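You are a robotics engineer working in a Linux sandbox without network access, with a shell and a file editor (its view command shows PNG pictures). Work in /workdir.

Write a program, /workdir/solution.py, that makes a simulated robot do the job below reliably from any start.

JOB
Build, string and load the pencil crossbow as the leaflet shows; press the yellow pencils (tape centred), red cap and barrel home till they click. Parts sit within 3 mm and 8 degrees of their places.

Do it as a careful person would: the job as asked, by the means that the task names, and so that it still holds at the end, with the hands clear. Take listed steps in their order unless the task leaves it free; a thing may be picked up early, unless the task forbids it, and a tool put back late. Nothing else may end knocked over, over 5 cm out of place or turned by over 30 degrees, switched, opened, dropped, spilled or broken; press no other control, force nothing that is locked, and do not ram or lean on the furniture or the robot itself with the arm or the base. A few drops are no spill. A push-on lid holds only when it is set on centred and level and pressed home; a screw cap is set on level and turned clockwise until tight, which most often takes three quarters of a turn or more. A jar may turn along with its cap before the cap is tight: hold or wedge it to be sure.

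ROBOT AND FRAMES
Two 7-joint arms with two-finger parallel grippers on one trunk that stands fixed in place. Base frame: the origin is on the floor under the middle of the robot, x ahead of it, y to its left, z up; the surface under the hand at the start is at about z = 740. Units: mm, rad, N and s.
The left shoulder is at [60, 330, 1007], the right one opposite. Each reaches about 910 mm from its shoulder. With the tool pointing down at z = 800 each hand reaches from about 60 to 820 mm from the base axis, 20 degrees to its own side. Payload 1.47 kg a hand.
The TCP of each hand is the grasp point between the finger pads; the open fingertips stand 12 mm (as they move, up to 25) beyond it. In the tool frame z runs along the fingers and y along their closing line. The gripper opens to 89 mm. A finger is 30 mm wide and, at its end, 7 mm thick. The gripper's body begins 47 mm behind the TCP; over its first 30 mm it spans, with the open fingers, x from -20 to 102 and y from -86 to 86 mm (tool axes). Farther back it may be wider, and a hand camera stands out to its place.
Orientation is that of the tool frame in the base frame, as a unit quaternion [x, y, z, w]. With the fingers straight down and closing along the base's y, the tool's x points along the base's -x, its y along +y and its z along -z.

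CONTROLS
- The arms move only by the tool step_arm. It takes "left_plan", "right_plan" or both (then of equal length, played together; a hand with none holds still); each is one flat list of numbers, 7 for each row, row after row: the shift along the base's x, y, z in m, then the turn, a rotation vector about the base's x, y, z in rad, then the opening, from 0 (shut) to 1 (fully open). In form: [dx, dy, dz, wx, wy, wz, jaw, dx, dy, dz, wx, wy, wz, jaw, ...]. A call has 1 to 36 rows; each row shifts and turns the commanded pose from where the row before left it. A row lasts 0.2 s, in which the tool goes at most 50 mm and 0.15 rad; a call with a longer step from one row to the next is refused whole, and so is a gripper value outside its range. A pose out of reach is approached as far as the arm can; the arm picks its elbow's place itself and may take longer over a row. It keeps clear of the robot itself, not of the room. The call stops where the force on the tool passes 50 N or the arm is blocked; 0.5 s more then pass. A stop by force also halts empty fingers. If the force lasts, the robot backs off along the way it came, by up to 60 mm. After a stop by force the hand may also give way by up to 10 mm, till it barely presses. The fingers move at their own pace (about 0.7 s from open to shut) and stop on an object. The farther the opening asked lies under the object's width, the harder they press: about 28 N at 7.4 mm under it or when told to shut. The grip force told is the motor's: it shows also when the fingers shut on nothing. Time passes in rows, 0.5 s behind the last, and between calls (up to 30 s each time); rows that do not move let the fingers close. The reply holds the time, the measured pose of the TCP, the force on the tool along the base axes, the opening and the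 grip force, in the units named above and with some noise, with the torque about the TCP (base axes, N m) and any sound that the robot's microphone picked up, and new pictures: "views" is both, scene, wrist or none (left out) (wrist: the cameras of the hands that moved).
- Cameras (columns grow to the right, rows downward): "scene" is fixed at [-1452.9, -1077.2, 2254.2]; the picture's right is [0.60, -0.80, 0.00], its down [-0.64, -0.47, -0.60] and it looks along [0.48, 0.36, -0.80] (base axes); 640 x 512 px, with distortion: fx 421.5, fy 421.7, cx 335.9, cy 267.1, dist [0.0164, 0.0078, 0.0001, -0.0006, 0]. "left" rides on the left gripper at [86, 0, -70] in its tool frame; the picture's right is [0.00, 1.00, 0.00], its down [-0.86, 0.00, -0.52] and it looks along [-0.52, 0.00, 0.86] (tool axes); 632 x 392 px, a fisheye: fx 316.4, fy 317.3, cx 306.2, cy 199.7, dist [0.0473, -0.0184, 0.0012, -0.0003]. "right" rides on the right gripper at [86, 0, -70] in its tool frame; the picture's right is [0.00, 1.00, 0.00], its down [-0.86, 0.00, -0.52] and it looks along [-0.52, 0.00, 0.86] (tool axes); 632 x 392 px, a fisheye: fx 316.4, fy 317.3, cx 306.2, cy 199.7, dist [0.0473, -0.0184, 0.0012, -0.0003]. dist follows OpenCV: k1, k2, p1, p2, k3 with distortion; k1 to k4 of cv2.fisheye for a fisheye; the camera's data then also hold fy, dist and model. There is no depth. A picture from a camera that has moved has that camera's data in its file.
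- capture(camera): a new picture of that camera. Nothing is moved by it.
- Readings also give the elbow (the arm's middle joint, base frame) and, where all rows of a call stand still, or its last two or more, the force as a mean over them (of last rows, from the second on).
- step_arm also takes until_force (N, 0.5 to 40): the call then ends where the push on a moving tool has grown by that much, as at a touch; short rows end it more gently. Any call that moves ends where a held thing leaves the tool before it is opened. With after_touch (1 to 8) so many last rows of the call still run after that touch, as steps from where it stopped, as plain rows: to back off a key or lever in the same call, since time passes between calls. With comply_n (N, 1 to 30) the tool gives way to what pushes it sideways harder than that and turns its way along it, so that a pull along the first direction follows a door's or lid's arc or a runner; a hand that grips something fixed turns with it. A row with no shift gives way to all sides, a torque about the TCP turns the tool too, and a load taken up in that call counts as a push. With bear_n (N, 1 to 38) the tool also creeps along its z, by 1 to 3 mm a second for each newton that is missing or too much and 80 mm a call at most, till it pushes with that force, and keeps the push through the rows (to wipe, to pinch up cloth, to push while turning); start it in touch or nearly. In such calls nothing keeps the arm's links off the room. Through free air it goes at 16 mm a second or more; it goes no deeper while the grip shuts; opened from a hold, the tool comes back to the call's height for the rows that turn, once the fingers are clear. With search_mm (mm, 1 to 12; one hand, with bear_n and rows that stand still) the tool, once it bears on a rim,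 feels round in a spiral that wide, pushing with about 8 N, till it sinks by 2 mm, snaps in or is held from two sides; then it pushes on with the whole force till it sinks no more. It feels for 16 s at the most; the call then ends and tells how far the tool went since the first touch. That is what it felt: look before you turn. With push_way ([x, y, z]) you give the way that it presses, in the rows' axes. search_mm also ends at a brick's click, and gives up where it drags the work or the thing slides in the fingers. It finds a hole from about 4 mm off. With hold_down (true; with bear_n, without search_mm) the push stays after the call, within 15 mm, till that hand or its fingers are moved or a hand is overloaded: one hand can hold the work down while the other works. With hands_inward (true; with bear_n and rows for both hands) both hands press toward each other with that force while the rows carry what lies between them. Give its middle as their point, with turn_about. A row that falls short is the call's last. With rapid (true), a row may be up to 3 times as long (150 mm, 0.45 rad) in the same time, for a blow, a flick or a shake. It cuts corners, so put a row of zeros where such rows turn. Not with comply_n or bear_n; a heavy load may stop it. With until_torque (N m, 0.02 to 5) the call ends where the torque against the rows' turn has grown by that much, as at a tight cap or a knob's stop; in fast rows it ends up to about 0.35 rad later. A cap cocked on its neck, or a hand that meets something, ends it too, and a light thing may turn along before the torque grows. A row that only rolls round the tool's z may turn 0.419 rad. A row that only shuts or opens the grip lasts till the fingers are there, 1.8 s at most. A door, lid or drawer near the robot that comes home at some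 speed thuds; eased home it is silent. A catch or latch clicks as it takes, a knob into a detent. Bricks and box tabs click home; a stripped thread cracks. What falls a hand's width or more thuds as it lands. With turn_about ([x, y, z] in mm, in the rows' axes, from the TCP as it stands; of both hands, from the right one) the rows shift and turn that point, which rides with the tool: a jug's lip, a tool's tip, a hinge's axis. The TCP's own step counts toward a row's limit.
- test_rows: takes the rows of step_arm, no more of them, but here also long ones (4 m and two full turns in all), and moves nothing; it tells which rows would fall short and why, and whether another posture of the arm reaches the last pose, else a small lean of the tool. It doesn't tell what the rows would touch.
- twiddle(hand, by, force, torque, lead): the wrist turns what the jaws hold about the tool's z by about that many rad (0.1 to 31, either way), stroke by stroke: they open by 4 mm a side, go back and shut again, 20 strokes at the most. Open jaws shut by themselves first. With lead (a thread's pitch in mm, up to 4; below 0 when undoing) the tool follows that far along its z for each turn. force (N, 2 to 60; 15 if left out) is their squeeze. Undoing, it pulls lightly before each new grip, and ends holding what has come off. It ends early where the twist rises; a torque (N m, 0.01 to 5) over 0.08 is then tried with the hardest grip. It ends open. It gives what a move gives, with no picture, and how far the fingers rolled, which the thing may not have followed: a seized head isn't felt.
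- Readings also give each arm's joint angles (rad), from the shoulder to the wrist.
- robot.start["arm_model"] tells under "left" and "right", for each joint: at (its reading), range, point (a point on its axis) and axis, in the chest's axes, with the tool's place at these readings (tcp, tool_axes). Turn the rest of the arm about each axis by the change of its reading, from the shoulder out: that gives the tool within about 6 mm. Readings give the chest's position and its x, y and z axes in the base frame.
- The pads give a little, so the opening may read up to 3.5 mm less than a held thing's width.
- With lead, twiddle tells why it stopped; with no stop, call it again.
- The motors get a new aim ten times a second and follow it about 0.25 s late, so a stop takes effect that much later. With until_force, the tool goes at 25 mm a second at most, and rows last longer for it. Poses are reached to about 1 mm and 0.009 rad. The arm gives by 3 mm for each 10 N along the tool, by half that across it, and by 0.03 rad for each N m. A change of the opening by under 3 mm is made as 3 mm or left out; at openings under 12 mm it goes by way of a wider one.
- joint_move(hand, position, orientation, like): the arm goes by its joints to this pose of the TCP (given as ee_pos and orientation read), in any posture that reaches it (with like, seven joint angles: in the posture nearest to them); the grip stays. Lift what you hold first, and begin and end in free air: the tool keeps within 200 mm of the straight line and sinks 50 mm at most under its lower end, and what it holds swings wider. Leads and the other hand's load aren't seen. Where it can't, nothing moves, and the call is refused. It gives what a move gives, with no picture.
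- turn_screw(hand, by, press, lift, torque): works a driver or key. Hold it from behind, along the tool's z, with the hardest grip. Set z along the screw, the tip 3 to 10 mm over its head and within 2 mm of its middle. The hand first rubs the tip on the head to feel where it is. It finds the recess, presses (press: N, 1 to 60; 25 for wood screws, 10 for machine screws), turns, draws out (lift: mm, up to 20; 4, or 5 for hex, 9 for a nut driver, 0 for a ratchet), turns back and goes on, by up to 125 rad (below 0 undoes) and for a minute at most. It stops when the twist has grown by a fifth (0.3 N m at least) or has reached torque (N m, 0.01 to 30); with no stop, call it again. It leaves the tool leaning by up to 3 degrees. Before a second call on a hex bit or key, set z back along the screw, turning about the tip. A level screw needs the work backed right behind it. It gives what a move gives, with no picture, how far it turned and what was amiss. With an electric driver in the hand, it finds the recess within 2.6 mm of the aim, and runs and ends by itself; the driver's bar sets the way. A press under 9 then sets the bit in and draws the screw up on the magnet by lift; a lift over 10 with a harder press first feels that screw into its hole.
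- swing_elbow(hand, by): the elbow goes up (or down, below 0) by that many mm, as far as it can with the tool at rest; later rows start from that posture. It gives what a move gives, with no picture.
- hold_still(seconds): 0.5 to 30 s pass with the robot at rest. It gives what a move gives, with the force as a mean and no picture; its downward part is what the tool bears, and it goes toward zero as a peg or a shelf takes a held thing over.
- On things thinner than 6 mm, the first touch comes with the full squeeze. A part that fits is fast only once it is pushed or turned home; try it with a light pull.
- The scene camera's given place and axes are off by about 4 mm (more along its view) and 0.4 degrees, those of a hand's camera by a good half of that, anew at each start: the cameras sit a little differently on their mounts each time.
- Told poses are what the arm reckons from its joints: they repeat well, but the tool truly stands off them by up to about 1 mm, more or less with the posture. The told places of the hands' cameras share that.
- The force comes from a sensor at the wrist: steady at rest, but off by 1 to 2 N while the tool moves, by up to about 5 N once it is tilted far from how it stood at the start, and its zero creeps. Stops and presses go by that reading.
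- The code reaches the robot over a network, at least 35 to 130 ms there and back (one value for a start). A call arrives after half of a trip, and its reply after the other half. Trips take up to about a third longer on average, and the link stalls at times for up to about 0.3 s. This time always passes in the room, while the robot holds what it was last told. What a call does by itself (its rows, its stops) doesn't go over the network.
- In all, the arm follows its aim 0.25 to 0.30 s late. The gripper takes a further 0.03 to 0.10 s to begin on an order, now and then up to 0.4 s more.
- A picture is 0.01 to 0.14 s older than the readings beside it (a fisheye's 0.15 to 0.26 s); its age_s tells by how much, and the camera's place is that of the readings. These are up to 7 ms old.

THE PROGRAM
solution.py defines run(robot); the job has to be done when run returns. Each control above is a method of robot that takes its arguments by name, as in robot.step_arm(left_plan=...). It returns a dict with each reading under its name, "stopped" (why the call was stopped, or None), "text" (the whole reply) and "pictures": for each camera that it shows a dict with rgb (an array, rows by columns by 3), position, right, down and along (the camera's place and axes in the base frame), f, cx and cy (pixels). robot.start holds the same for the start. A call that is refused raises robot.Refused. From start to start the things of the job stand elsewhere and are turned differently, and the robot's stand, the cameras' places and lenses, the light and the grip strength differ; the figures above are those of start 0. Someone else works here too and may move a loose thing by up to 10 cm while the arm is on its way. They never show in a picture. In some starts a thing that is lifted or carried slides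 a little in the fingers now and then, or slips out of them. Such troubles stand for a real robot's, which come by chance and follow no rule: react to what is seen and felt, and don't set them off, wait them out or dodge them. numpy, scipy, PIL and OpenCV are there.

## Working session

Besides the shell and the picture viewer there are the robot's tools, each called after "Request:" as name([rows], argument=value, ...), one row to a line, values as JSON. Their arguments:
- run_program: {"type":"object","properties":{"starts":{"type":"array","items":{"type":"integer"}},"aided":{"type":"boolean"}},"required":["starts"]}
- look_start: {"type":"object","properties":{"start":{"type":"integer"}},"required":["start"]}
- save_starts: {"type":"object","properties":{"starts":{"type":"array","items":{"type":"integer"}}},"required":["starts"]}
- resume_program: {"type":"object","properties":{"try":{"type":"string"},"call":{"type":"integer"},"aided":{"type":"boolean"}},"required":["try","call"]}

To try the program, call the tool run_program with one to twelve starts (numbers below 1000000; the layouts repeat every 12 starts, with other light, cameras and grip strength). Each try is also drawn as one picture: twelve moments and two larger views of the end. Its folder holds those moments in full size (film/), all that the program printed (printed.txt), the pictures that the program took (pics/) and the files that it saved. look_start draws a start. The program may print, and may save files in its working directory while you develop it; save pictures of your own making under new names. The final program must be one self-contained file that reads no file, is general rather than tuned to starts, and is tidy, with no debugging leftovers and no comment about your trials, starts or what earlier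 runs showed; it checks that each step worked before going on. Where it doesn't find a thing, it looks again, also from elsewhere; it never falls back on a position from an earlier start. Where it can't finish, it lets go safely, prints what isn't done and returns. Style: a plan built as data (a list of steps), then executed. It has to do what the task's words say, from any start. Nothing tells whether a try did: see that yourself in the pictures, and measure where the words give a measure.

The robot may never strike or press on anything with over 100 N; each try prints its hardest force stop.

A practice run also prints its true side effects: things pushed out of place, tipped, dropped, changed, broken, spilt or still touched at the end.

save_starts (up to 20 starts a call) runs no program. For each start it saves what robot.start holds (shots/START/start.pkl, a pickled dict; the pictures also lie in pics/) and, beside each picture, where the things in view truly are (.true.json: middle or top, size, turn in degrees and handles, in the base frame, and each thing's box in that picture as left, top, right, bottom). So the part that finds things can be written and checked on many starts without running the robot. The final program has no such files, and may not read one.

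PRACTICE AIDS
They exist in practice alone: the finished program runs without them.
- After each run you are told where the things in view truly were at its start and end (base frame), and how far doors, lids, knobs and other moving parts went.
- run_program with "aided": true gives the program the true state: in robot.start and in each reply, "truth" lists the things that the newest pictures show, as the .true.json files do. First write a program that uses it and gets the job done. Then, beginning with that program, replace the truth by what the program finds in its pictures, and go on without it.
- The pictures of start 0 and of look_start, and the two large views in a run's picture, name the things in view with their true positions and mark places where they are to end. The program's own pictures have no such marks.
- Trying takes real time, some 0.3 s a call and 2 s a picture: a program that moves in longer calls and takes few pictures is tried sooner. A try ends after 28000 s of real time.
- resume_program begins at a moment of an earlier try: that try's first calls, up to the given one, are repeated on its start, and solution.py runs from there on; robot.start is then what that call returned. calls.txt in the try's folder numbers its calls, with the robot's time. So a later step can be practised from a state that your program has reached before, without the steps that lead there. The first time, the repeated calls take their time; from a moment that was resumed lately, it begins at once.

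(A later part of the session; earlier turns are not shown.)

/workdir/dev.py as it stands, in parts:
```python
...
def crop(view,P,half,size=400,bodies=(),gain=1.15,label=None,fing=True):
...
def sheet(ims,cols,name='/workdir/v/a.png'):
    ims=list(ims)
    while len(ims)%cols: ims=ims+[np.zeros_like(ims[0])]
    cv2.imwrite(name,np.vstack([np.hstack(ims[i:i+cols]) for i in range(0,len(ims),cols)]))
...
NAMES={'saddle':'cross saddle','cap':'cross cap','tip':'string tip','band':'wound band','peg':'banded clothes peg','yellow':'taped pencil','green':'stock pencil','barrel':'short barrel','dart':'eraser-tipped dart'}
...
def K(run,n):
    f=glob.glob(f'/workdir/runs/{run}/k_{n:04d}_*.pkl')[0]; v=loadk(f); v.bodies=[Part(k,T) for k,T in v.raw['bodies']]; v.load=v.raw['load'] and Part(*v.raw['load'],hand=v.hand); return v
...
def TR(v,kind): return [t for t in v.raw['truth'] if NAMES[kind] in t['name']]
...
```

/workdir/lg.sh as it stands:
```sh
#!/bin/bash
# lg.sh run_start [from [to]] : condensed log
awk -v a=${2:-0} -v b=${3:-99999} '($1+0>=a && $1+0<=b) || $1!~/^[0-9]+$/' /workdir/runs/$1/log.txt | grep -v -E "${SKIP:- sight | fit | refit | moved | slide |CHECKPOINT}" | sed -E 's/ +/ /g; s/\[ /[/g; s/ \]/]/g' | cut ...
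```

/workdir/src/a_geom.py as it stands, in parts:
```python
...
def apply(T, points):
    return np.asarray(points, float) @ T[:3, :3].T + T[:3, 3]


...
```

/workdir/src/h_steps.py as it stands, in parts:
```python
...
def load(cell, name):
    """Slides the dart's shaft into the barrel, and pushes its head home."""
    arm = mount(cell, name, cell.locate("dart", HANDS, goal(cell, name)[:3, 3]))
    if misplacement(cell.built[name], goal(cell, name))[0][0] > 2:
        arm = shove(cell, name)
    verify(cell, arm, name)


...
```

```bash
cd /workdir; ls runs | tail -14; ./lg.sh 025_start120 0 700 | head -150
```

```text
024_start117
024_start118
025_start120
025_start121
025_start122
025_start123
025_start124
025_start125
025_start126
025_start127
025_start128
025_start129
025_start130
025_start131
 0 STEP lay saddle 0 0.0
 32 furniture jig [392.44 182.62 773.85] -94.0 0.41
 32 furniture rack [373.46 455.5 753.25] -87.9 0.4
 32 furniture tray [400.13 -104.98 749.7] -89.9 0.55
 32 furniture leaflet [806.28 148.68 872.] -9.5 0.24
 78 calibrated 0.78 [array([-2.7 , 1.03, 2.7 , -0. , 0. , 0. , -0. , 0.11, -0.48, -0.04, -0.36, 0.56]), array([1.85, 0.89, 1.36, 0. , 0. , -0.01, -0. , -0.07, -1.44, 0.04, 0.36, 0.32])]
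 92 studied saddle [349.58 -267.13 749.92] tilt 0.0 yaw 29.1 0.73 ERR [-0.42 0.87 -0.08] true yaw -61.0 tilt 0
 92 choose saddle 700 1260 37 20 right cost 1.15 w 28 open 39 drop 0.0 tip [0. 0. 7.25] lean 0>0 yaw -151>-94 seatcost 0.0
 96 last look [0.11 0.06 0. 0.01 -0.02 0.01] 0.77 0.73
 103 picked [-0.57 0.04 0.23 -0.19 -0.17 0.13] opening 28.1 width 28 force [0.2 -0.2 0.5]
 108 in hand [0.49 -0.02 -0.15 -0.01 0.05 0.] 0.62 slid [1.54 -0.1 -1.3 0.01 -0.08 -0.01] 0.67 ERR [0.6 -0.04 0.07] true yaw -4.0 tilt 0
 115 lowered [-0.35 0.26 0.21 -0.1 0.12 -0.05] touch
 124 verify saddle [-0.32 0.25 -0.08 0.28 0.39 0.07] [0.72, 0.72] [1.96, 1.96] ERR [-0.15 -0.49 -0.33] true yaw -4.0 tilt 0
 124 STEP lay first yellow pencil 0 155.4
 135 studied yellow [382.63 497.13 764.09] tilt 0.0 yaw 1.7 0.71 ERR [-0.37 0.13 -0.91] true yaw -88.0 tilt 0
 135 choose yellow 3360 1960 1 1 left cost 0.16 w 8 open 19 drop 0.0 tip [-72. 0. -5.] lean 0>0 yaw -178>176 seatcost 0.0
 141 last look [-0.46 -0.3 0. 0. 0.02 0.01] 0.62 0.71
 148 picked [0.08 0.03 0.54 -0.23 0.1 0.35] opening 7.9 width 8 force [0. -0.1 -0.3]
 153 in hand [0.01 -0.01 -0.03 0. 0. -0.01] 0.55 slid [-0.08 -0. 1.29 -0. 0.35 0.01] 0.56 ERR [0.33 -0.01 -0.45] true yaw -94.0 tilt 10
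 160 lowered [0.28 0.13 -0.05 -0.01 0.01 0.22] None
 169 verify first yellow pencil [-0.16 0.95 0.23 -0. 0.07 0.26] [0.74, 0.73] [1.86, 1.86] ERR [-0.41 0.06 -0.17] true yaw -94.0 tilt 0
 169 STEP press first yellow pencil 0 203.4
 176 # 216.2 {'heard': 'snap'}
 176 pressed 12 [-0.18 0.24 0.04 0. -0.01 0.13] [-0.8 -0.3 1.1] 1
 184 verify first yellow pencil [0.04 -0.06 0.14 0. -0.04 0.27] [0.74, 0.74] [2.02, 2.01] ERR [0.85 -0.05 -0.26] true yaw -94.0 tilt 0
 184 STEP lay second yellow pencil 0 222.4
 191 studied yellow [381.36 537.19 764.29] tilt 0.1 yaw 1.7 0.7 ERR [-0.64 0.19 -0.71] true yaw -88.0 tilt 0
 191 choose yellow 3360 1960 250 129 left cost 2.36 w 8 open 19 drop 8.0 tip [-72. 0. -3.5] lean 0>0 yaw -178>176 seatcost 0.0
 197 last look [0.12 -0.36 -0. 0. -0. -0.01] 0.65 0.7
 204 picked [0.88 -0.09 0.29 0.23 0.06 -0.08] opening 7.9 width 8 force [-0.1 0.2 -0.4]
 209 in hand [0.08 -0.01 -0.01 0. -0.02 0.01] 0.48 slid [-2.64 0.01 -2.28 0.01 -0.79 0.02] 0.5 ERR [-0.42 -0.12 -2.12] true yaw -93.0 tilt 25
 216 lowered [0.07 -0.32 0.05 -0.12 -0.13 0.18] touch
 225 verify second yellow pencil [-0.34 0.06 1.76 0. -0.36 0.26] [0.58, 0.62] [1.55, 1.66] ERR [-0.2 -0.41 1.36] true yaw -94.0 tilt 38
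 225 STEP press second yellow pencil 0 269.6
 236 # 286.4 {'heard': 'snap'}
 236 pressed 19 [-1.15 0.84 -1.06 0.01 -0.01 0.13] [-0.8 0.2 0.5] 1
 244 verify second yellow pencil [-0.04 -0.46 -0.02 0. -0.01 0.28] [0.6, 0.6] [1.73, 1.73] ERR [0.12 -0.17 -0.42] true yaw -94.0 tilt 22
 244 STEP lay first green pencil 0 292.6
 251 studied green [385.16 416.84 763.99] tilt 0.1 yaw 1.8 0.88 ERR [0.16 -0.16 -1.01] true yaw 2.0 tilt 0
 251 choose green 2400 1400 1 1 left cost 0.15 w 8 open 19 drop 0.0 tip [15. 0. -5.] lean 0>0 yaw -178>86 seatcost 0.0
 257 last look [-0.98 0.23 0. -0. 0.05 -0.] 0.71 0.88
 261 picked [0.15 0.09 -0.11 -0.12 0.11 0.15] opening 7.9 width 8 force [-0.3 0.2 -0.5]
 266 in hand [-0.08 0.08 0.01 -0. -0.01 -0.02] 0.65 slid [0.53 0.04 3.11 -0. 3.76 -0.] 0.7 ERR [0.19 0.37 -1.14] true yaw -94.0 tilt 0
 273 lowered [0.45 0.43 0.34 0.07 0.07 -0.13] touch
 282 verify first green pencil [0.26 0.22 0.36 0. -0.35 -0.1] [0.9, 0.9] [2.26, 2.26] ERR [0.19 -0.81 0.17] true yaw -94.0 tilt 0
 282 STEP lay second green pencil 0 334.6
 289 studied green [384.02 456.97 763.97] tilt 0.0 yaw 1.7 0.87 ERR [0.02 -0.03 -1.03] true yaw 2.0 tilt 0
 289 choose green 2400 1400 365 146 left cost 2.32 w 8 open 19 drop 8.0 tip [15. 0. -3.5] lean 0>0 yaw -178>86 seatcost 0.0
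 295 last look [-1.19 -0.11 -0. 0. 0.05 -0.03] 0.69 0.87
 302 picked [-0.47 -0.13 0.22 -0.22 -0.55 -0.21] opening 7.9 width 8 force [-0.1 0.2 -0.5]
 307 in hand [-0.3 0.1 0.04 0. -0.03 -0.03] 0.68 slid [-1.58 0.03 3.86 0. 3.46 0.02] 0.69 ERR [0.19 0.43 -0.76] true yaw -94.0 tilt 1
 310 lowered [0.1 0.32 0.03 0.15 0.13 0.05] touch
 319 verify second green pencil [-0. -0.08 0.43 0. -0.22 0.31] [0.8, 0.8] [2.0, 2.0] ERR [0.12 -0.47 0.24] true yaw -94.0 tilt 0
 319 STEP lay cap 0 377.5
 332 studied cap [550.98 -160.07 754.32] tilt 19.5 yaw 111.2 0.62 ERR [-0.02 -0.07 0.32] true yaw 111.0 tilt 20
 332 choose cap 4148 1201 157 3 right cost 3.01 w 34.2 open 45.2 drop 0.0 tip [0. 0. 3.6] lean 19>0 yaw 111>-94 seatcost 0.0
 338 last look [-0.05 -0.29 0.1 0.01 0.03 -0.1] 0.82 0.62
 341 picked [-0.18 0.12 -0.24 0.24 -0.2 -0.06] opening 34.3 width 34.2 force [-0.1 -0.1 0.5]
 346 in hand [-0.02 -0.06 -0.23 0.01 0.29 -0.07] 0.72 slid [0.86 -0.1 -1.1 0.01 0.19 -0.04] 0.75 ERR [0.14 -0.34 0.47] true yaw -94.0 tilt 1
 353 lowered [0.07 -0.87 1.01 0.18 -0.04 -0.1] touch
 362 verify cap [0.01 -0.74 1.34 0.23 -0.21 0.07] [0.76, 0.76] [2.05, 2.05] ERR [0.12 0.33 0.6] true yaw -94.0 tilt 0
 362 STEP press cap 0 433.9
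 374 # 453.8 {'heard': 'snap'}
 374 pressed 27 [-0.8 0.17 1.28 -0.46 -0.21 0.22] [1.3 0.2 1.4] 1
 382 verify cap [-0.26 0.27 -0.05 0.19 -0.13 0.1] [0.75, 0.75] [2.18, 2.18] ERR [0.37 -0.61 0.19] true yaw -94.0 tilt 0
 382 STEP thread_on right band 0 460.1
 393 studied band [530.35 201.38 746.56] tilt 180.0 yaw -122.3 0.72 ERR [0.35 0.38 0.56] true yaw -32.0 tilt 0
 393 choose band 3956 1142 67 19 right cost 1.71 w 21.8 open 32.8 drop 0.0 tip [-3.3 0. -2.09] lean 8>7 yaw -122>-4 seatcost 0.0
 397 last look [-0.12 -0.33 -0. -0.01 -0. 0.02] 0.66 0.72
 404 picked [0.06 -0.13 -0.35 -0.21 0.24 0.07] opening 20.9 width 21.8 force [0.1 0.3 0.1]
 408 hold 3.7 [-150. 50. 29.72] [451.72 290.3 793.51 -0.2 0.16 0. -135.]
 415 held [-0.01 -0.22 0.04 0.06 0.18 -0.07] [-9.6 -0.4 21.5]
 416 in hand [0.64 0.01 -0.05 -0. 0.03 0.] 0.59 slid [-1.02 0. 0.08 0. -23.78 -0.01] 0.61 ERR [1.23 0.21 -0.08] true yaw 86.0 tilt 1
 416 guides -0.19 [0.02 0.03] [0.64, 0.34]
 421 touch [-0.58 -0.08 0.16 -0.01 0.23 0.24] True
 438 jammed 0 0
 454 jammed 0 0.7
 470 jammed 0 -0.7
 486 jammed 0.8 0
 502 jammed -0.8 0
 519 jammed 0 1.4
 534 jammed 0 -1.4
 546 jammed 1.5 0
 563 jammed -1.5 0
 565 FAILURE the right band does not go on thread_on>mount>enter
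 565 STEP thread_on right band 1 697.3
 579 lowered [-0.18 -0.18 -0.37 0.35 -0.11 -0.02] touch
 591 studied band [405.63 -88.06 755.19] tilt 180.0 yaw 0.2 0.65 ERR [0.63 -0.06 0.19] true yaw -90.0 tilt 0
 591 choose band 3956 2224 98 16 right cost 1.17 w 21.8 open 32.8 drop 0.0 tip [-3. 0. -4.] lean 0>0 yaw -180>176 seatcost 0.0
 597 last look [-0.61 0.36 -0. -0.01 0.01 -0.01] 0.47 0.65
 602 picked [-0.07 -0.08 0.08 0.23 0. 0.01] opening 20.9 width 21.8 force [-0.2 -0.4 -0.6]
 606 hold 3.2 [-150. 50. 29.7] [453.02 290.81 793.5 -0.2 0.17 0. -135.]
 612 held [0.39 0.86 -0.36 0.4 0.27 0.15] [-8.4 -0.2 19.6]
 613 in hand [-0.85 -0.05 -0.02 -0. -0.04 -0.] 0.63 slid [-3.79 0.06 -3.36 0. -1.78 0.01] 0.72 ERR [-0.08 -0.14 -0.33] true yaw -94.0 tilt 1
 613 guides -0.25 [0.14 -0.07] [0.61, 0.29]
 618 touch [-0.81 0.19 0.23 -0.35 -0.04 0.17] True
 636 jammed 0 0
 652 jammed 0 0.7
 668 jammed 0 -0.7
 684 jammed 0.8 0
```

```bash
cd /workdir; cat dev.py; cat hx.py; cat ed.py; ls runs/025_start120 | head -80
```

```text
import sys,glob,os,pickle,json,inspect,time
import numpy as np
np.set_printoptions(suppress=True,precision=2,linewidth=170)
for _f in sorted(glob.glob('/workdir/src/*.py')):
    exec(compile(open(_f).read(),_f,'exec'),globals())
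from scipy.optimize import least_squares
def ld(f): return np.load(f,allow_pickle=True).item()
def defaults(f): return {k:v.default for k,v in inspect.signature(f).parameters.items()}
def crop(view,P,half,size=400,bodies=(),gain=1.15,label=None,fing=True):
    P=np.array(P,float); C=view.camera(); o=C[:3,3]; z=P-o; D=np.linalg.norm(z); z/=D
    x=-C[:3,0]; x=unit(x-z*(x@z)); y=np.cross(z,x)
    g=(np.arange(size)-(size-1)/2)/(size/2)*half
    u,v=np.meshgrid(g,g); m=view.project(P+u[...,None]*x+v[...,None]*y).astype(np.float32)
    im=cv2.remap(np.ascontiguousarray(view.rgb[:,:,::-1]),m[...,0],m[...,1],cv2.INTER_CUBIC)
    im=np.clip(255*(im/255.)**0.8*gain,0,255).astype(np.uint8)
    others=list(bodies)+([Body(fingers(view.opening),np.eye(4),hand=view.hand)] if fing else [])
    for k,b in enumerate(bodies):
        if b.seen_at(view) is None: continue
        idx,_=visible_edges(view,b,others); d=apply(b.seen_at(view),b.shape.points[idx])-o; d=d*(D/(d@z))[:,None]
        for p in np.stack([d@x,d@y],-1)/half*(size/2)+(size-1)/2:
            if abs(p).max()<5000: cv2.circle(im,(int(p[0]*4),int(p[1]*4)),4,[(255,255,0),(255,0,255),(0,255,255),(0,255,0)][k%4],-1,cv2.LINE_AA,2)
    if label is not None: cv2.putText(im,str(label),(5,18),0,0.55,(0,0,255),2)
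    return im
def sheet(ims,cols,name='/workdir/v/a.png'):
    ims=list(ims)
    while len(ims)%cols: ims=ims+[np.zeros_like(ims[0])]
    cv2.imwrite(name,np.vstack([np.hstack(ims[i:i+cols]) for i in range(0,len(ims),cols)]))
def fitdims(fn,par,free,groups,reaches=(3,2,1.5),spacing=1,screens=(),wprior=0.3):
    """groups: list of (body, views); the body's shape is replaced"""
    par=dict(par)
    for reach in reaches:
        sh=Shape(fn(**par),spacing); obs=[]
        for b,vs in groups:
            b.shape=sh
            for v in vs:
                m=measure(v,b,[b]+list(screens)+list(getattr(b,'screens',[])),reach)
                if m: obs.append((groups.index((b,vs)),v,sh.source[m[0]],m[1],m[2],m[4]*m[5]))
        G=len(groups); N=len(obs)
        def res(x):
            p=dict(par); p.update(zip(free,x[6*G+3*N:])); V=np.vstack(fn(**p)); out=[]
            for i,(gi,v,s,u,n,q) in enumerate(obs):
                b=groups[gi][0]; T=b.seen_at(v)@nudged(np.eye(4),x[6*gi:6*gi+6]*[1,1,1,.03,.03,.03]*(b.spread is not None))
                a,c=V[s[:,0].astype(int)],V[s[:,1].astype(int)]
                out.append(((v.project(apply(T,a+(c-a)*s[:,2:])+x[6*G+3*i:6*G+3*i+3]*(b.hand is None))-u)*n).sum(1)*np.sqrt(q))
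            return np.r_[np.concatenate(out),x[:6*G]*.05,x[6*G:6*G+3*N]*2,wprior*(x[6*G+3*N:]-x0[6*G+3*N:])]
        x0=np.r_[np.zeros(6*G+3*N),[par[k] for k in free]]
        r=least_squares(res,x0,loss='cauchy',f_scale=max(.4,reach/5),max_nfev=10); x=r.x
        for gi,(b,vs) in enumerate(groups): b.T=b.T@nudged(np.eye(4),x[6*gi:6*gi+6]*[1,1,1,.03,.03,.03]*(b.spread is not None))
        par.update(zip(free,x[6*G+3*N:]))
    print(fn.__name__,'med',np.median(np.abs(r.fun)).round(3),{k:round(float(v),2) for k,v in par.items()})
    for b,vs in groups: b.shape=Shape(fn(**par),spacing)
    return par
def loadk(f,mounts=None):
    d=pickle.load(open(f,'rb')); v=View.__new__(View)
    mounts={} if mounts is None else mounts
    if d['hand'] not in mounts:
        m=Mount.__new__(Mount); m.told=d['told']; m.error=d['merr'].copy(); m.wood=d.get('wood',np.array([.03,-.25])); mounts[d['hand']]=m
    v.mount=mounts[d['hand']]
    for k in ('hand','rgb','focal','middle','dist','reading','error','opening'): setattr(v,k,d[k])
    v.size=np.array(v.rgb.shape[1::-1]); v.maps={}; v.raw=d; v.tag=f[:-4].split('_')[-1]; v.file=f
    return v
def loadrun(d,pat='*'):
    m={}; return [loadk(f,m) for f in sorted(glob.glob(f'/workdir/runs/{d}/k_*_{pat}.pkl'))]
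def truth(s):
    th={}
    for f in glob.glob(f'/workdir/shots/{s%12}/pics/*.true.json'):
        for t in json.load(open(f))['things']: th[(t['name'],tuple(t['centre']))]=t
    return list(th.values())
def load008(s):
    vs=loadrun(f'008_start{s}')
    for h in HANDS: learn_wood([v for v in vs if v.hand==h and v.tag=='survey'])
    return vs
def tpose(t): return shift(*t['centre'])@turn(EZ,t['yaw'] or 0)
NAMES={'saddle':'cross saddle','cap':'cross cap','tip':'string tip','band':'wound band','peg':'banded clothes peg','yellow':'taped pencil','green':'stock pencil','barrel':'short barrel','dart':'eraser-tipped dart'}
def loadcal(s):
    al=load008(s); c=pickle.load(open(f'/workdir/v/cal{s}.pkl','rb'))
    for v in al: v.mount.error=c['err'][v.hand]
    return al,[Body(SHAPES[k],T) for k,T in zip(('jig','rack','tray','leaflet'),c['T'])]
def rel(A,B):
    d=twist_between(np.eye(4),inverse(A)@B); return np.r_[d[:3],np.degrees(d[3:])]
def log(*a): print(*a) if VERB else None
VERB=0
def K(run,n):
    f=glob.glob(f'/workdir/runs/{run}/k_{n:04d}_*.pkl')[0]; v=loadk(f); v.bodies=[Part(k,T) for k,T in v.raw['bodies']]; v.load=v.raw['load'] and Part(*v.raw['load'],hand=v.hand); return v
def full(v,bodies=(),scale=1):
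    im=np.clip(255*(np.ascontiguousarray(v.rgb[:,:,::-1])/255.)**0.8*1.15,0,255).astype(np.uint8); im=cv2.resize(im,None,fx=scale,fy=scale,interpolation=cv2.INTER_CUBIC)
    others=list(bodies)+[Body(fingers(v.opening),np.eye(4),hand=v.hand)]
    for k,b in enumerate(bodies):
        idx,_=visible_edges(v,b,others)
        for p in (v.project(apply(b.seen_at(v),b.shape.points[idx]))+.5)*scale-.5: cv2.circle(im,(int(p[0]*4),int(p[1]*4)),2,[(255,255,0),(255,0,255),(0,255,255),(0,255,0)][k%4],-1,cv2.LINE_AA,2)
    return im
def held(v,half=30,size=330,over=True):
    return crop(v,apply(v.tool(),[0,0,fingertip(v.opening)-5]),half,size,[v.load] if over and v.load else [])
def KS(run,a,b,tag='*'):
    ns=[int(f.split('/k_')[1][:4]) for f in sorted(glob.glob(f'/workdir/runs/{run}/k_*_{tag}.pkl'))]
    vs=[K(run,n) for n in ns if a<=n<=b]; m={}
    for v in vs: v.mount=m.setdefault(v.hand,v.mount)
    return vs
def TR(v,kind): return [t for t in v.raw['truth'] if NAMES[kind] in t['name']]
def TRUTH(p): return ''
import pickle, time, os, sys, traceback
np.set_printoptions(suppress=True,precision=2,linewidth=170)
NAMES={'saddle':'cross saddle','cap':'cross cap','tip':'string tip','band':'wound band','peg':'banded clothes peg','yellow':'taped pencil','green':'stock pencil','barrel':'short barrel','dart':'eraser-tipped dart'}
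_H={}
def log(*a):
    if 'f' not in _H: _H['f']=open('log.txt','a')
    r=_H.get('robot'); print(f"{r.n:4d}" if r else '',*a,file=_H['f'],flush=True)
    if a and a[0]=='FAILURE': print(r.n,*a); r.fails+=1
MAX_FAILS=7
def rel(A,B):
    d=twist_between(np.eye(4),inverse(A)@B); return np.r_[d[:3],np.degrees(d[3:])]
def TRUTH(part):
    r=_H.get('robot'); ts=[t for t in (r.lasttruth if r else []) if NAMES[part.kind] in t['name']]
    if not ts: return ''
    t=min(ts,key=lambda t:np.linalg.norm(np.array(t['centre'])-part.middle()))
    return f"ERR {part.middle()-t['centre']} true yaw {t.get('yaw')} tilt {t.get('tilt')}"
def DESCRIBE(c):
    if c is None: return None
    U=c.T@c.grip.tool; V=c.seat.poses[-1]@c.grip.tool
    return f"{c.arm.hand} cost {c.cost:.2f} w {c.grip.width} open {c.opening} drop {c.drop} tip {apply(c.grip.tool,[0,0,fingertip(c.grip.width)])} lean {angle(U[:3,2],-EZ):.0f}>{angle(V[:3,2],-EZ):.0f} yaw {stance(U)[6]:.0f}>{stance(V)[6]:.0f} seatcost {c.seat.cost:.1f}"
def WHERE():
    return '>'.join(f.name for f in traceback.extract_tb(sys.exc_info()[2])[1:])
class Proxy:
    def __init__(s,r,n=0): s.r=r; s.n=n; s.start=r.start; s.Refused=r.Refused; s.lasttruth=[]; s.fails=0; s.note(r.start); s.times=collections.Counter(); s.clock=r.start['clock']
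    def note(s,rep):
        if rep.get('truth'): s.lasttruth=rep['truth']
    def __getattr__(s,k):
        f=getattr(s.r,k)
        def g(**kw):
            if s.n>MAX_CALLS or s.fails>MAX_FAILS: raise Enough()
            s.n+=1; rep=f(**kw); s.note(rep)
            if k!='capture' and k!='test_rows':
                extra={a:b for a,b in rep.items() if not a.startswith(('left_','right_','chest','stopped in','stops so')) and 'joints allow' not in a and a not in('text','pictures','truth','clock') and b is not None}
                if 'by as much' in extra.get('stopped',''): del extra['stopped']
                if extra: log('   #',rep['clock'],str(extra)[:300])
            if k=='test_rows' and 'every row' not in rep['text']: log('   #',rep['text'][:200])
            return rep
        return g
_look=Arm.look
def look(self):
    v=_look(self); n=_H['robot'].n; tag=sys._getframe(1).f_code.co_name
    if tag=='inspect': tag=sys._getframe(2).f_code.co_name
    pickle.dump(dict(hand=v.hand,told=v.mount.told,merr=v.mount.error,wood=v.mount.wood,rgb=v.rgb,focal=v.focal,middle=v.middle,dist=v.dist,reading=v.reading,error=v.error,opening=v.opening,truth=_H['robot'].lasttruth,
        bodies=[(b.kind,b.T) for b in _H['cell'].bodies()],load=self.load and (self.load.kind,self.load.T)),open(f'k_{n:04d}_{tag.replace("_","")}.pkl','wb'))
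    return v
Arm.look=look
class _P(pickle.Pickler):
    def persistent_id(s,o):
        if isinstance(o,Shape): return ('shape',[k for k,v in SHAPES.items() if v is o][0])
        if isinstance(o,Proxy): return ('robot',0)
        if o is _Cell: return ('class','_Cell')
        if isinstance(o,type) and globals().get(o.__name__) is o: return ('class',o.__name__)
        if o is _H['cell'].rig.reply: return ('reply',0)
class _U(pickle.Unpickler):
    def persistent_load(s,p):
        return SHAPES[p[1]] if p[0]=='shape' else _H['robot'] if p[0]=='robot' else _H['robot'].start if p[0]=='reply' else globals()[p[1]]
_perform=perform
def perform(cell,action,name):
    k=PLAN.index((action,name)); r=_H['robot']
    if k<_H['first']: return None
    if k>=STOP_AT: return 'dev stop'
    if k>_H['first']:
        _P(open(f'cp_{k:02d}.pkl','wb')).dump((cell,r.n,k,{h:cell.rig.reply[h] for h in cell.rig.reply if h not in('pictures',)})); log('CHECKPOINT',k,'cpu',round(time.process_time()),'rss',__import__('resource').getrusage(0).ru_maxrss//1024,time.strftime('%H:%M'))
    return _perform(cell,action,name)
ATTEMPTS=5
class Enough(BaseException): pass
_Cell=Cell; _run=run
def run(robot):
    global Cell
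    r=_H['robot']=Proxy(robot); _H['first']=0
    if robot.start['clock']>1:
        cell,r.n,_H['first'],reply=_U(open(open('/workdir/resume.txt').read().strip(),'rb')).load()
        cell.rig.reply=dict(reply,**robot.start)
    else: cell=_Cell(r,[kind for kind,_ in SEATS.values()])
    _H['cell']=cell; Cell=lambda *a:cell
    try: _run(r)
    except Enough: print('enough'); log('ENOUGH')
    except Exception:
        log(traceback.format_exc()); print(traceback.format_exc()[-700:])
    log('END',cell.rig.reply['clock'],'cpu',round(time.process_time())); print('calls',r.n,'cpu',round(time.process_time()))
def sub(f,a,b,n=1):
    import glob
    f=glob.glob(f'/workdir/src/{f}*.py')[0]; s=open(f).read()
    assert s.count(a)>=1,(f,a)
    assert n==0 or s.count(a)==n,(f,a,s.count(a))
    open(f,'w').write(s.replace(a,b))
def block(f,start,end,new):
    import glob
    f=glob.glob(f'/workdir/src/{f}*.py')[0]; s=open(f).read()
    i=s.index(start); j=s.index(end,i+1) if end else len(s)
    open(f,'w').write(s[:i]+new+s[j:])
calls.txt
cp_01.pkl
cp_02.pkl
cp_03.pkl
cp_04.pkl
cp_05.pkl
cp_06.pkl
cp_07.pkl
cp_08.pkl
cp_09.pkl
film
film.png
k_0006_survey.pkl
k_0009_survey.pkl
k_0013_survey.pkl
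k_0016_survey.pkl
k_0023_survey.pkl
k_0026_survey.pkl
k_0029_survey.pkl
k_0032_survey.pkl
k_0036_calibrate.pkl
k_0039_calibrate.pkl
k_0043_calibrate.pkl
k_0048_calibrate.pkl
k_0053_calibrate.pkl
k_0061_calibrate.pkl
k_0064_calibrate.pkl
k_0068_calibrate.pkl
k_0073_calibrate.pkl
k_0078_calibrate.pkl
k_0086_study.pkl
k_0089_study.pkl
k_0092_study.pkl
k_0096_lastlook.pkl
k_0108_sightload.pkl
k_0121_examine.pkl
k_0124_examine.pkl
k_0132_study.pkl
k_0135_study.pkl
k_0141_lastlook.pkl
k_0153_sightload.pkl
k_0166_examine.pkl
k_0169_examine.pkl
k_0181_examine.pkl
k_0184_examine.pkl
k_0188_study.pkl
k_0191_study.pkl
k_0197_lastlook.pkl
k_0209_sightload.pkl
k_0222_examine.pkl
k_0225_examine.pkl
k_0241_examine.pkl
k_0244_examine.pkl
k_0248_study.pkl
k_0251_study.pkl
k_0257_lastlook.pkl
k_0266_sightload.pkl
k_0279_examine.pkl
k_0282_examine.pkl
k_0286_study.pkl
k_0289_study.pkl
k_0295_lastlook.pkl
k_0307_sightload.pkl
k_0316_examine.pkl
k_0319_examine.pkl
k_0326_study.pkl
k_0329_study.pkl
k_0332_study.pkl
k_0338_lastlook.pkl
k_0346_sightload.pkl
k_0359_examine.pkl
k_0362_examine.pkl
k_0379_examine.pkl
k_0382_examine.pkl
k_0387_study.pkl
k_0390_study.pkl
k_0393_study.pkl
k_0397_lastlook.pkl
k_0416_sightload.pkl
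k_0585_study.pkl
```

```bash
cd /workdir; for d in runs/02[345]_start*; do echo -n "$(basename $d): "; grep -E "(verify|in hand).*true yaw|STEP (lay|press|thread)" $d/log.txt | awk '/STEP/{s=$3" "$4" "$5; next} s~/yellow|green/{printf "%s%s ", ($2=="in"?"| h":"v"), $NF}'; echo; done
```

```text
023_start12: 
023_start13: 
023_start14: 
023_start15: 
023_start16: 
023_start17: 
023_start18: | h0 v0 v0 | h0 v0 v0 | h0 v0 | h0 v0 
023_start19: 
023_start20: 
023_start21: 
023_start22: 
023_start23: 
024_start108: | h0 v0 v0 | h1 v0 v0 | h0 v0 | h0 v0 
024_start109: | h0 v0 v0 v0 | h1 v0 
024_start110: | h0 v0 v0 | h2 v0 v0 | h0 v0 | h0 v3 
024_start111: | h0 v0 v1 | h12 v10 v10 | h0 v0 | h0 v0 
024_start112: | h0 v0 v0 | h10 v0 v0 | h0 v0 | h0 v0 
024_start113: | h1 v0 v0 | h1 v0 v0 | h0 v0 | h28 v0 
024_start115: | h0 v0 v0 | h0 v0 v0 | h1 v0 | h0 v0 
024_start116: | h0 v0 v0 | h1 v0 v0 | h0 v0 | h0 v0 
024_start117: | h0 v0 v0 v1 | h2 v13 v11 | h1 v0 | h0 v3 
024_start118: | h0 v0 v0 | h24 v46 v60 | h0 v0 | h19 | h15 v10 
025_start120: | h10 v0 v0 | h25 v38 v22 | h0 v0 | h1 v0 
025_start121: | h1 v0 v0 | h0 v0 v0 | h0 v0 | h0 v0 v0 
025_start122: | h1 v0 v0 | h0 v0 v0 | h0 v0 | h0 v0 
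025_start123: | h1 v0 v0 | h1 v0 v0 | h1 v0 | h0 v0 
025_start124: | h1 v0 v0 | h1 v0 v0 | h1 v0 | h0 v0 
025_start125: | h1 v0 v0 | h0 v0 v0 | h0 v24 v23 | h0 v0 
025_start126: | h0 v0 v0 | h0 v0 v0 | h0 v0 | h0 v0 
025_start127: | h43 v0 v0 | h15 v0 v0 | h0 v0 | h0 v0 
025_start128: | h1 v0 v0 | h0 v0 v0 | h0 v0 | h0 v0 
025_start129: | h1 v0 v0 | h1 v0 v1 | h0 v0 | h0 v0 
025_start130: | h1 v0 v0 | h45 v60 v60 | h0 v0 | h0 v0 
025_start131: | h0 v0 v0 | h1 v0 v0 | h1 v0 | h0 v0 
```

```bash
cd /workdir; SKIP=" sight | fit | refit | moved |CHECKPOINT" W=170 ./lg.sh 025_start120 416 565 | head -90
```

```text
 416 in hand [0.64 0.01 -0.05 -0. 0.03 0.] 0.59 slid [-1.02 0. 0.08 0. -23.78 -0.01] 0.61 ERR [1.23 0.21 -0.08] true yaw 86.0 tilt 1
 416 guides -0.19 [0.02 0.03] [0.64, 0.34]
 421 touch [-0.58 -0.08 0.16 -0.01 0.23 0.24] True
 429 slide [-44.28 0.1 -0.44 0.1 0.11 0.24] F [0. 0. 0.] M [0.03 -0.01 0.01]
 430 slide [-42.58 0.21 0.16 0.1 0.11 0.24] F [-0.2 -0.01 -0.3] M [0.01 -0.04 0.01]
 431 slide [-41.81 0.66 0.26 0.1 0.11 0.24] F [-0.2 -0.01 0.1] M [0.02 -0.04 0.01]
 432 slide [-41.27 0.1 -0.54 0.1 0.11 0.24] F [-0.01 0.2 -0.1] M [0. -0.01 0.01]
 433 slide [-40.09 0.37 -0.24 0.1 0.11 0.24] F [-0.33 0.38 -0.3] M [-0.03 -0.05 0.]
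 434 slide [-39.62 0.2 -0.34 0.1 0.23 0.24] F [-1.72 0.19 -0.3] M [-0.07 0.03 0.02]
 435 slide [-39.35 -0.03 -0.44 0.22 0.35 0.34] F [-2.55 0.74 -0.8] M [-0.02 0.08 0.03]
 436 slide [-39.37 0.23 -0.54 0.1 0.34 0.35] F [-3.56 -0.73 0.2] M [0.01 0.05 0.01]
 437 slide [-39.33 0.33 -0.64 0.11 0.46 0.47] F [-4.55 -0.99 0.6] M [-0.04 0.1 0.02]
 438 slide [-39.22 0.25 -0.64 0.12 0.46 0.58] F [-5.76 -0.87 0.7] M [-0.04 0.1 0.03]
 438 jammed 0 0
 445 slide [-43.78 0.08 0.37 0.23 -0.12 0.23] F [0. 0. 0.] M [-0.02 -0.01 0.01]
 446 slide [-42.61 0.55 0.47 0.23 -0.12 0.23] F [-0.21 0.09 0.] M [-0.04 -0.02 0.]
 447 slide [-40.91 0.56 0.67 0.23 -0.12 0.23] F [-0.1 -0.01 -0.1] M [-0.02 -0.03 0.01]
 448 slide [-40.57 0.08 0.67 0.23 -0.12 0.23] F [-0.39 -0.13 0.] M [0.03 0.01 0.01]
 449 slide [-40.27 0. 0.37 0.23 -0.11 0.23] F [-1.74 0.49 -0.6] M [-0. 0.02 0.03]
 450 slide [-39.69 0.43 -0.04 0.2 0.12 -0.11] F [-3.09 -0.2 -0.6] M [-0.03 0.04 0.03]
 451 slide [-39.19 0.46 -0.54 0.2 0.12 -0.11] F [-3.46 -0.72 0.1] M [-0.01 0.03 -0.]
 452 slide [-39.11 0.07 -0.34 0.19 0.23 -0.11] F [-4.27 -0.68 -0.6] M [0.02 0.08 0.02]
 453 slide [-38.73 -0.34 -0.34 0.09 0.34 0.12] F [-4.88 -0.51 -0.7] M [-0.03 0.13 0.03]
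 454 slide [-38.73 -0.4 -0.54 0.2 0.35 0.12] F [-5.97 -0.59 0.8] M [-0.07 0.08 0.03]
 454 jammed 0 0.7
 461 slide [-44.33 0.16 -0.74 -0.02 0.45 0.24] F [0. 0. 0.] M [0.02 0.01 0.01]
 462 slide [-43.45 0.61 -1.74 -0.02 0.45 0.24] F [-0.21 0.09 -0.2] M [0.01 -0.02 0.01]
 463 slide [-42.21 -0.01 -1.14 -0.02 0.45 0.24] F [-0.2 -0.01 -0.1] M [0.03 -0.03 0.01]
 464 slide [-41.54 0.54 -0.94 -0.02 0.45 0.24] F [-0.12 0.29 -0.1] M [-0.02 -0.03 0.02]
 465 slide [-40.51 0.1 -0.84 -0.02 0.45 0.24] F [-0.21 0.19 -0.2] M [-0.01 -0.02 0.01]
 466 slide [-40.01 0.03 -1.64 -0.02 0.45 0.24] F [-1.65 0.8 0.2] M [-0.01 -0. 0.02]
 467 slide [-39.67 0.26 -1.44 -0.03 0.57 0.25] F [-3.31 -0.01 0.7] M [-0.03 0.02 0.02]
 468 slide [-39.56 0.12 -1.34 -0.14 0.56 0.25] F [-3.55 -0.93 0.9] M [0.03 0.04 0.01]
 469 slide [-39.12 0.25 -1.34 -0.14 0.68 0.37] F [-4.55 -0.89 1.2] M [0.03 0.07 -0.]
 470 slide [-38.95 0.12 -1.14 -0.02 0.8 0.47] F [-5.65 -0.97 1.5] M [0.05 0.06 -0.]
 470 jammed 0 -0.7
 477 slide [-43.07 0.78 -0.14 0.09 0.23 0.12] F [0. 0. 0.] M [0. -0.03 0.01]
 478 slide [-42.48 0.92 0.06 0.1 0.23 0.24] F [0.11 -0.19 -0.2] M [0.03 0. 0.02]
 479 slide [-41.95 0.55 0.26 0.1 0.23 0.24] F [0.21 -0.09 0.1] M [0.02 0. 0.01]
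 480 slide [-40.56 0.74 -0.64 0.1 0.23 0.24] F [-0.09 -0.11 0.1] M [0.02 -0.04 0.]
 481 slide [-39.64 0.5 -0.24 0.1 0.23 0.24] F [-0.48 -0.33 -0.1] M [0.03 0.02 -0.]
 482 slide [-39.5 0.57 -0.34 -0.02 0.34 0.24] F [-1.9 -1.63 0.4] M [-0.01 0.03 -0.02]
 483 slide [-39.43 0.43 -0.44 -0.13 0.45 0.37] F [-2.89 -1.79 0.5] M [-0.02 0.07 -0.03]
 484 slide [-38.98 0.36 -0.64 -0.13 0.56 0.37] F [-3.71 -1.54 0.6] M [-0.08 0.12 -0.03]
 485 slide [-38.49 -0.11 -0.44 -0.14 0.68 0.37] F [-4.65 -1. -0.6] M [-0.04 0.11 -0.]
 486 slide [-38.5 -0. -0.54 -0.13 0.68 0.48] F [-5.82 -2.98 1.7] M [-0.05 0.11 -0.]
 486 jammed 0.8 0
 493 slide [-43.41 -0.97 -0.14 0.07 0.11 -0.33] F [0. 0. 0.] M [0.03 -0.04 0.02]
 494 slide [-43.41 -0.97 -0.04 0.07 0.11 -0.33] F [0.19 0.11 0.1] M [0.01 -0.02 0.02]
 495 slide [-41.63 -0.65 0.06 0.07 0.11 -0.33] F [0.08 0.31 0.1] M [-0.02 -0.03 0.03]
 496 slide [-40.78 -1.3 0.16 0.07 0.11 -0.33] F [0.1 0.01 0.3] M [0.01 -0.04 0.02]
 497 slide [-40.02 -0.75 -0.34 0.07 0.11 -0.33] F [0.1 0.01 0.1] M [0.01 -0.03 0.02]
 498 slide [-39.3 -1.05 -0.24 0.19 0.12 -0.23] F [-1.36 0.91 -0.] M [0.03 0.01 0.03]
 499 slide [-39.01 -0.67 -0.34 0.07 0.34 -0.22] F [-2.63 0.43 0.3] M [0.02 0.07 0.04]
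 500 slide [-38.76 -0.76 -0.54 0.07 0.23 -0.22] F [-2.35 0.75 0.3] M [0.02 0.06 0.04]
 501 slide [-38.72 -0.55 -0.64 0.07 0.34 -0.11] F [-3.82 0.25 0.7] M [0.01 0.12 0.04]
 502 slide [-38.67 -0.44 -0.64 0.08 0.46 0.01] F [-5.43 0.25 1.3] M [-0.01 0.08 0.05]
 502 jammed -0.8 0
 509 slide [-43.4 -0.44 1.76 -0.12 -0.01 0.25] F [0. 0. 0.] M [0.08 -0.01 0.01]
 510 slide [-42.54 0.22 1.06 -0.12 -0.01 0.25] F [0.01 -0.1 0.3] M [0.09 -0.02 -0.]
 511 slide [-41.91 -0.24 1.06 -0.12 -0.01 0.25] F [0.08 0.31 0.1] M [0.04 -0.01 0.01]
 512 slide [-40.59 0.25 1.26 -0.12 0.11 0.37] F [-1.22 0.22 0.4] M [0.03 0.07 0.02]
 513 slide [-40.58 0.15 1.26 -0.12 0.11 0.37] F [-2.11 0.16 0.4] M [0.04 0.02 0.02]
 514 slide [-40.51 -0.04 1.36 -0.12 0.22 0.37] F [-3.46 0.78 0.] M [0.08 0.04 0.03]
 515 slide [-40.47 0.12 1.26 -0.24 0.33 0.37] F [-4.52 0.21 0.5] M [0.03 0.11 0.03]
 516 slide [-39.45 -0.22 0.16 -0.24 0.33 0.37] F [-4.44 0.52 -0.8] M [0.05 0.05 0.04]
 517 slide [-38. -0.87 0.06 -0.35 0.33 0.38] F [-4.62 0.1 -1.3] M [0.03 0.03 0.04]
 518 slide [-37.7 -0.86 -0.14 -0.35 0.33 0.38] F [-4.84 -1.01 -0.3] M [0.01 0.08 -0.]
 519 slide [-37.6 -1.44 -0.34 -0.12 0.68 0.6] F [-6.29 -1.91 0.2] M [0.04 0.06 -0.01]
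 519 jammed 0 1.4
 526 slide [-43.61 0.49 -0.63 0.22 -0.11 0.11] F [0. 0. 0.] M [0.08 0.02 -0.]
 527 slide [-41.86 -0.2 -0.73 0.22 -0.11 0.11] F [-0.02 0.3 0.1] M [0.04 -0.01 0.01]
 528 slide [-41.86 -0.2 -0.73 0.22 -0.11 0.11] F [-0.11 0.19 0.2] M [0.05 -0.02 0.01]
 529 slide [-40.36 -0.21 -1.33 0.22 -0.11 0.11] F [-0.33 0.38 0.2] M [0.01 -0.06 0.01]
 530 slide [-39.27 0.06 -0.93 0.22 -0.11 0.11] F [-0.11 0.19 0.4] M [0.04 -0.03 0.01]
 531 slide [-38.82 -0.81 -0.53 0.22 -0.11 0.11] F [-0.11 0.19 0.2] M [0.03 -0.03 0.01]
 532 slide [-38.44 -0.49 -1.43 0.21 -0.11 0.] F [-2.16 -0.74 0.2] M [0.04 0.04 -0.01]
 533 slide [-38.38 -0.53 -1.44 0.1 0. 0.12] F [-3.63 -1.24 0.9] M [0. 0.08 -0.02]
 534 slide [-38.32 -0.62 -1.34 0.1 0.11 0.24] F [-5.03 -1.23 1.2] M [0.02 0.05 -0.02]
 534 jammed 0 -1.4
 541 slide [-43.61 1.24 0.16 -0.15 -0.01 -0.21] F [0. 0. 0.] M [-0.04 -0. -0.03]
 542 slide [-43.52 1.34 0.16 -0.15 -0.01 -0.21] F [-1.2 -0.08 0.2] M [-0.02 0.02 -0.05]
 543 slide [-43.47 1.5 0.06 -0.27 0.1 -0.2] F [-2.9 -1.69 1.2] M [-0.03 0.02 -0.08]
 544 slide [-43.51 1.35 0.06 -0.15 0.22 -0.09] F [-3.49 -0.23 1.1] M [-0.02 0.06 -0.07]
 545 slide [-43.46 1.41 -0.04 -0.27 0.33 -0.08] F [-4.73 -1.31 1.8] M [-0.04 0.12 -0.1]
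 546 slide [-43.3 1.32 0.06 -0.26 0.45 0.03] F [-5.76 -0.87 0.5] M [-0.04 0.12 -0.1]
 546 jammed 1.5 0
 553 slide [-43.59 -1.35 -0.23 -0.12 -0.13 0.25] F [0. 0. 0.] M [0.08 -0.03 -0.]
 554 slide [-42.82 -0.9 -0.33 -0.12 -0.12 0.25] F [-0.11 0.19 0.3] M [0.05 -0.06 0.]
 555 slide [-42.29 -1.37 -0.13 -0.12 -0.13 0.25] F [-0.21 0.19 -0.2] M [0.05 -0.06 0.]
```

```bash
cd /workdir; export OMP_NUM_THREADS=1; cat > t.py <<'E'
from dev import *
for run,kind in (('025_start120','yellow'),('024_start111','yellow'),('024_start117','yellow'),('025_start125','green'),('025_start130','yellow'),('024_start118','yellow')):
    print(run); last=None
    for f in sorted(glob.glob(f'runs/{run}/k_*.pkl')):
        d=pickle.load(open(f,'rb'))
        s=[(t['tilt']) for t in d['truth'] if NAMES[kind] in t['name']]
        if s!=last and len(s)==2: print('  ',os.path.basename(f),s,[t['centre'] for t in d['truth'] if NAMES[kind] in t['name']]); last=s
print(TR(K('025_start120',416),'yellow'))
ims=[]
for n in (153,209,222,225,241,244,416,613):
    v=K('025_start120',n); J=[b for b in v.bodies if b.kind=='jig'][0].T
    ims.append(crop(v,apply(J,[0,-55,60]),45,450,label=n))
sheet(ims,4)
E
python t.py
```

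```text
025_start120
   k_0006_survey.pkl [0, 0] [[382.0, 537.0, 765.0], [383.0, 497.0, 765.0]]
   k_0153_sightload.pkl [0, 10] [[382.0, 537.0, 765.0], [387.0, 135.0, 815.0]]
   k_0166_examine.pkl [0, 0] [[382.0, 537.0, 765.0], [388.0, 136.0, 797.0]]
   k_0209_sightload.pkl [25, 0] [[389.0, 144.0, 819.0], [387.0, 135.0, 797.0]]
   k_0222_examine.pkl [38, 0] [[388.0, 144.0, 797.0], [387.0, 135.0, 797.0]]
   k_0241_examine.pkl [22, 0] [[388.0, 143.0, 797.0], [387.0, 135.0, 797.0]]
024_start111
   k_0006_survey.pkl [0, 0] [[491.0, 501.0, 765.0], [492.0, 461.0, 765.0]]
   k_0183_verify.pkl [0, 1] [[491.0, 501.0, 765.0], [543.0, 82.0, 797.0]]
   k_0205_sightload.pkl [12, 1] [[541.0, 90.0, 816.0], [543.0, 82.0, 797.0]]
   k_0217_verify.pkl [10, 1] [[542.0, 91.0, 797.0], [543.0, 82.0, 797.0]]
024_start117
   k_0006_survey.pkl [0, 0] [[457.0, 506.0, 765.0], [463.0, 466.0, 765.0]]
   k_0284_study.pkl [0, 1] [[457.0, 506.0, 765.0], [435.0, 111.0, 797.0]]
   k_0303_sightload.pkl [2, 1] [[436.0, 119.0, 816.0], [435.0, 111.0, 797.0]]
   k_0315_verify.pkl [13, 1] [[435.0, 119.0, 797.0], [435.0, 111.0, 797.0]]
   k_0334_verify.pkl [11, 1] [[434.0, 119.0, 797.0], [435.0, 111.0, 797.0]]
025_start125
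   k_0006_survey.pkl [0, 0] [[633.0, 360.0, 765.0], [640.0, 321.0, 765.0]]
   k_0278_examine.pkl [0, 24] [[633.0, 360.0, 765.0], [627.0, 86.0, 804.0]]
   k_0296_examine.pkl [0, 23] [[633.0, 360.0, 765.0], [627.0, 85.0, 804.0]]
   k_0335_examine.pkl [0, 0] [[618.0, 84.0, 804.0], [627.0, 85.0, 804.0]]
025_start130
   k_0007_survey.pkl [0, 0] [[462.0, 507.0, 765.0], [470.0, 468.0, 765.0]]
   k_0155_sightload.pkl [0, 1] [[462.0, 507.0, 765.0], [478.0, 86.0, 816.0]]
   k_0168_examine.pkl [0, 0] [[462.0, 507.0, 765.0], [479.0, 86.0, 797.0]]
   k_0221_study.pkl [61, 0] [[459.0, 475.0, 760.0], [478.0, 86.0, 797.0]]
   k_0248_sightload.pkl [45, 0] [[478.0, 95.0, 818.0], [478.0, 86.0, 797.0]]
   k_0261_examine.pkl [60, 0] [[478.0, 94.0, 797.0], [478.0, 86.0, 797.0]]
024_start118
   k_0006_survey.pkl [0, 0] [[462.0, 507.0, 765.0], [470.0, 468.0, 765.0]]
   k_0207_sightload.pkl [24, 0] [[477.0, 93.0, 814.0], [478.0, 86.0, 797.0]]
   k_0219_verify.pkl [46, 0] [[477.0, 93.0, 797.0], [478.0, 86.0, 797.0]]
   k_0238_verify.pkl [60, 0] [[477.0, 94.0, 797.0], [478.0, 86.0, 797.0]]
[{'name': 'taped pencil', 'centre': [388.0, 143.0, 797.0], 'size': [8.0, 175.0, 7.0], 'yaw': -94.0, 'tilt': 22, 'foot_top_z': [792.0, 801.0]}, {'name': 'taped pencil', 'centre': [387.0, 135.0, 797.0], 'size': [8.0, 175.0, 7.0], 'yaw': -94.0, 'tilt': 0, 'foot_top_z': [793.0, 800.0]}]
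```

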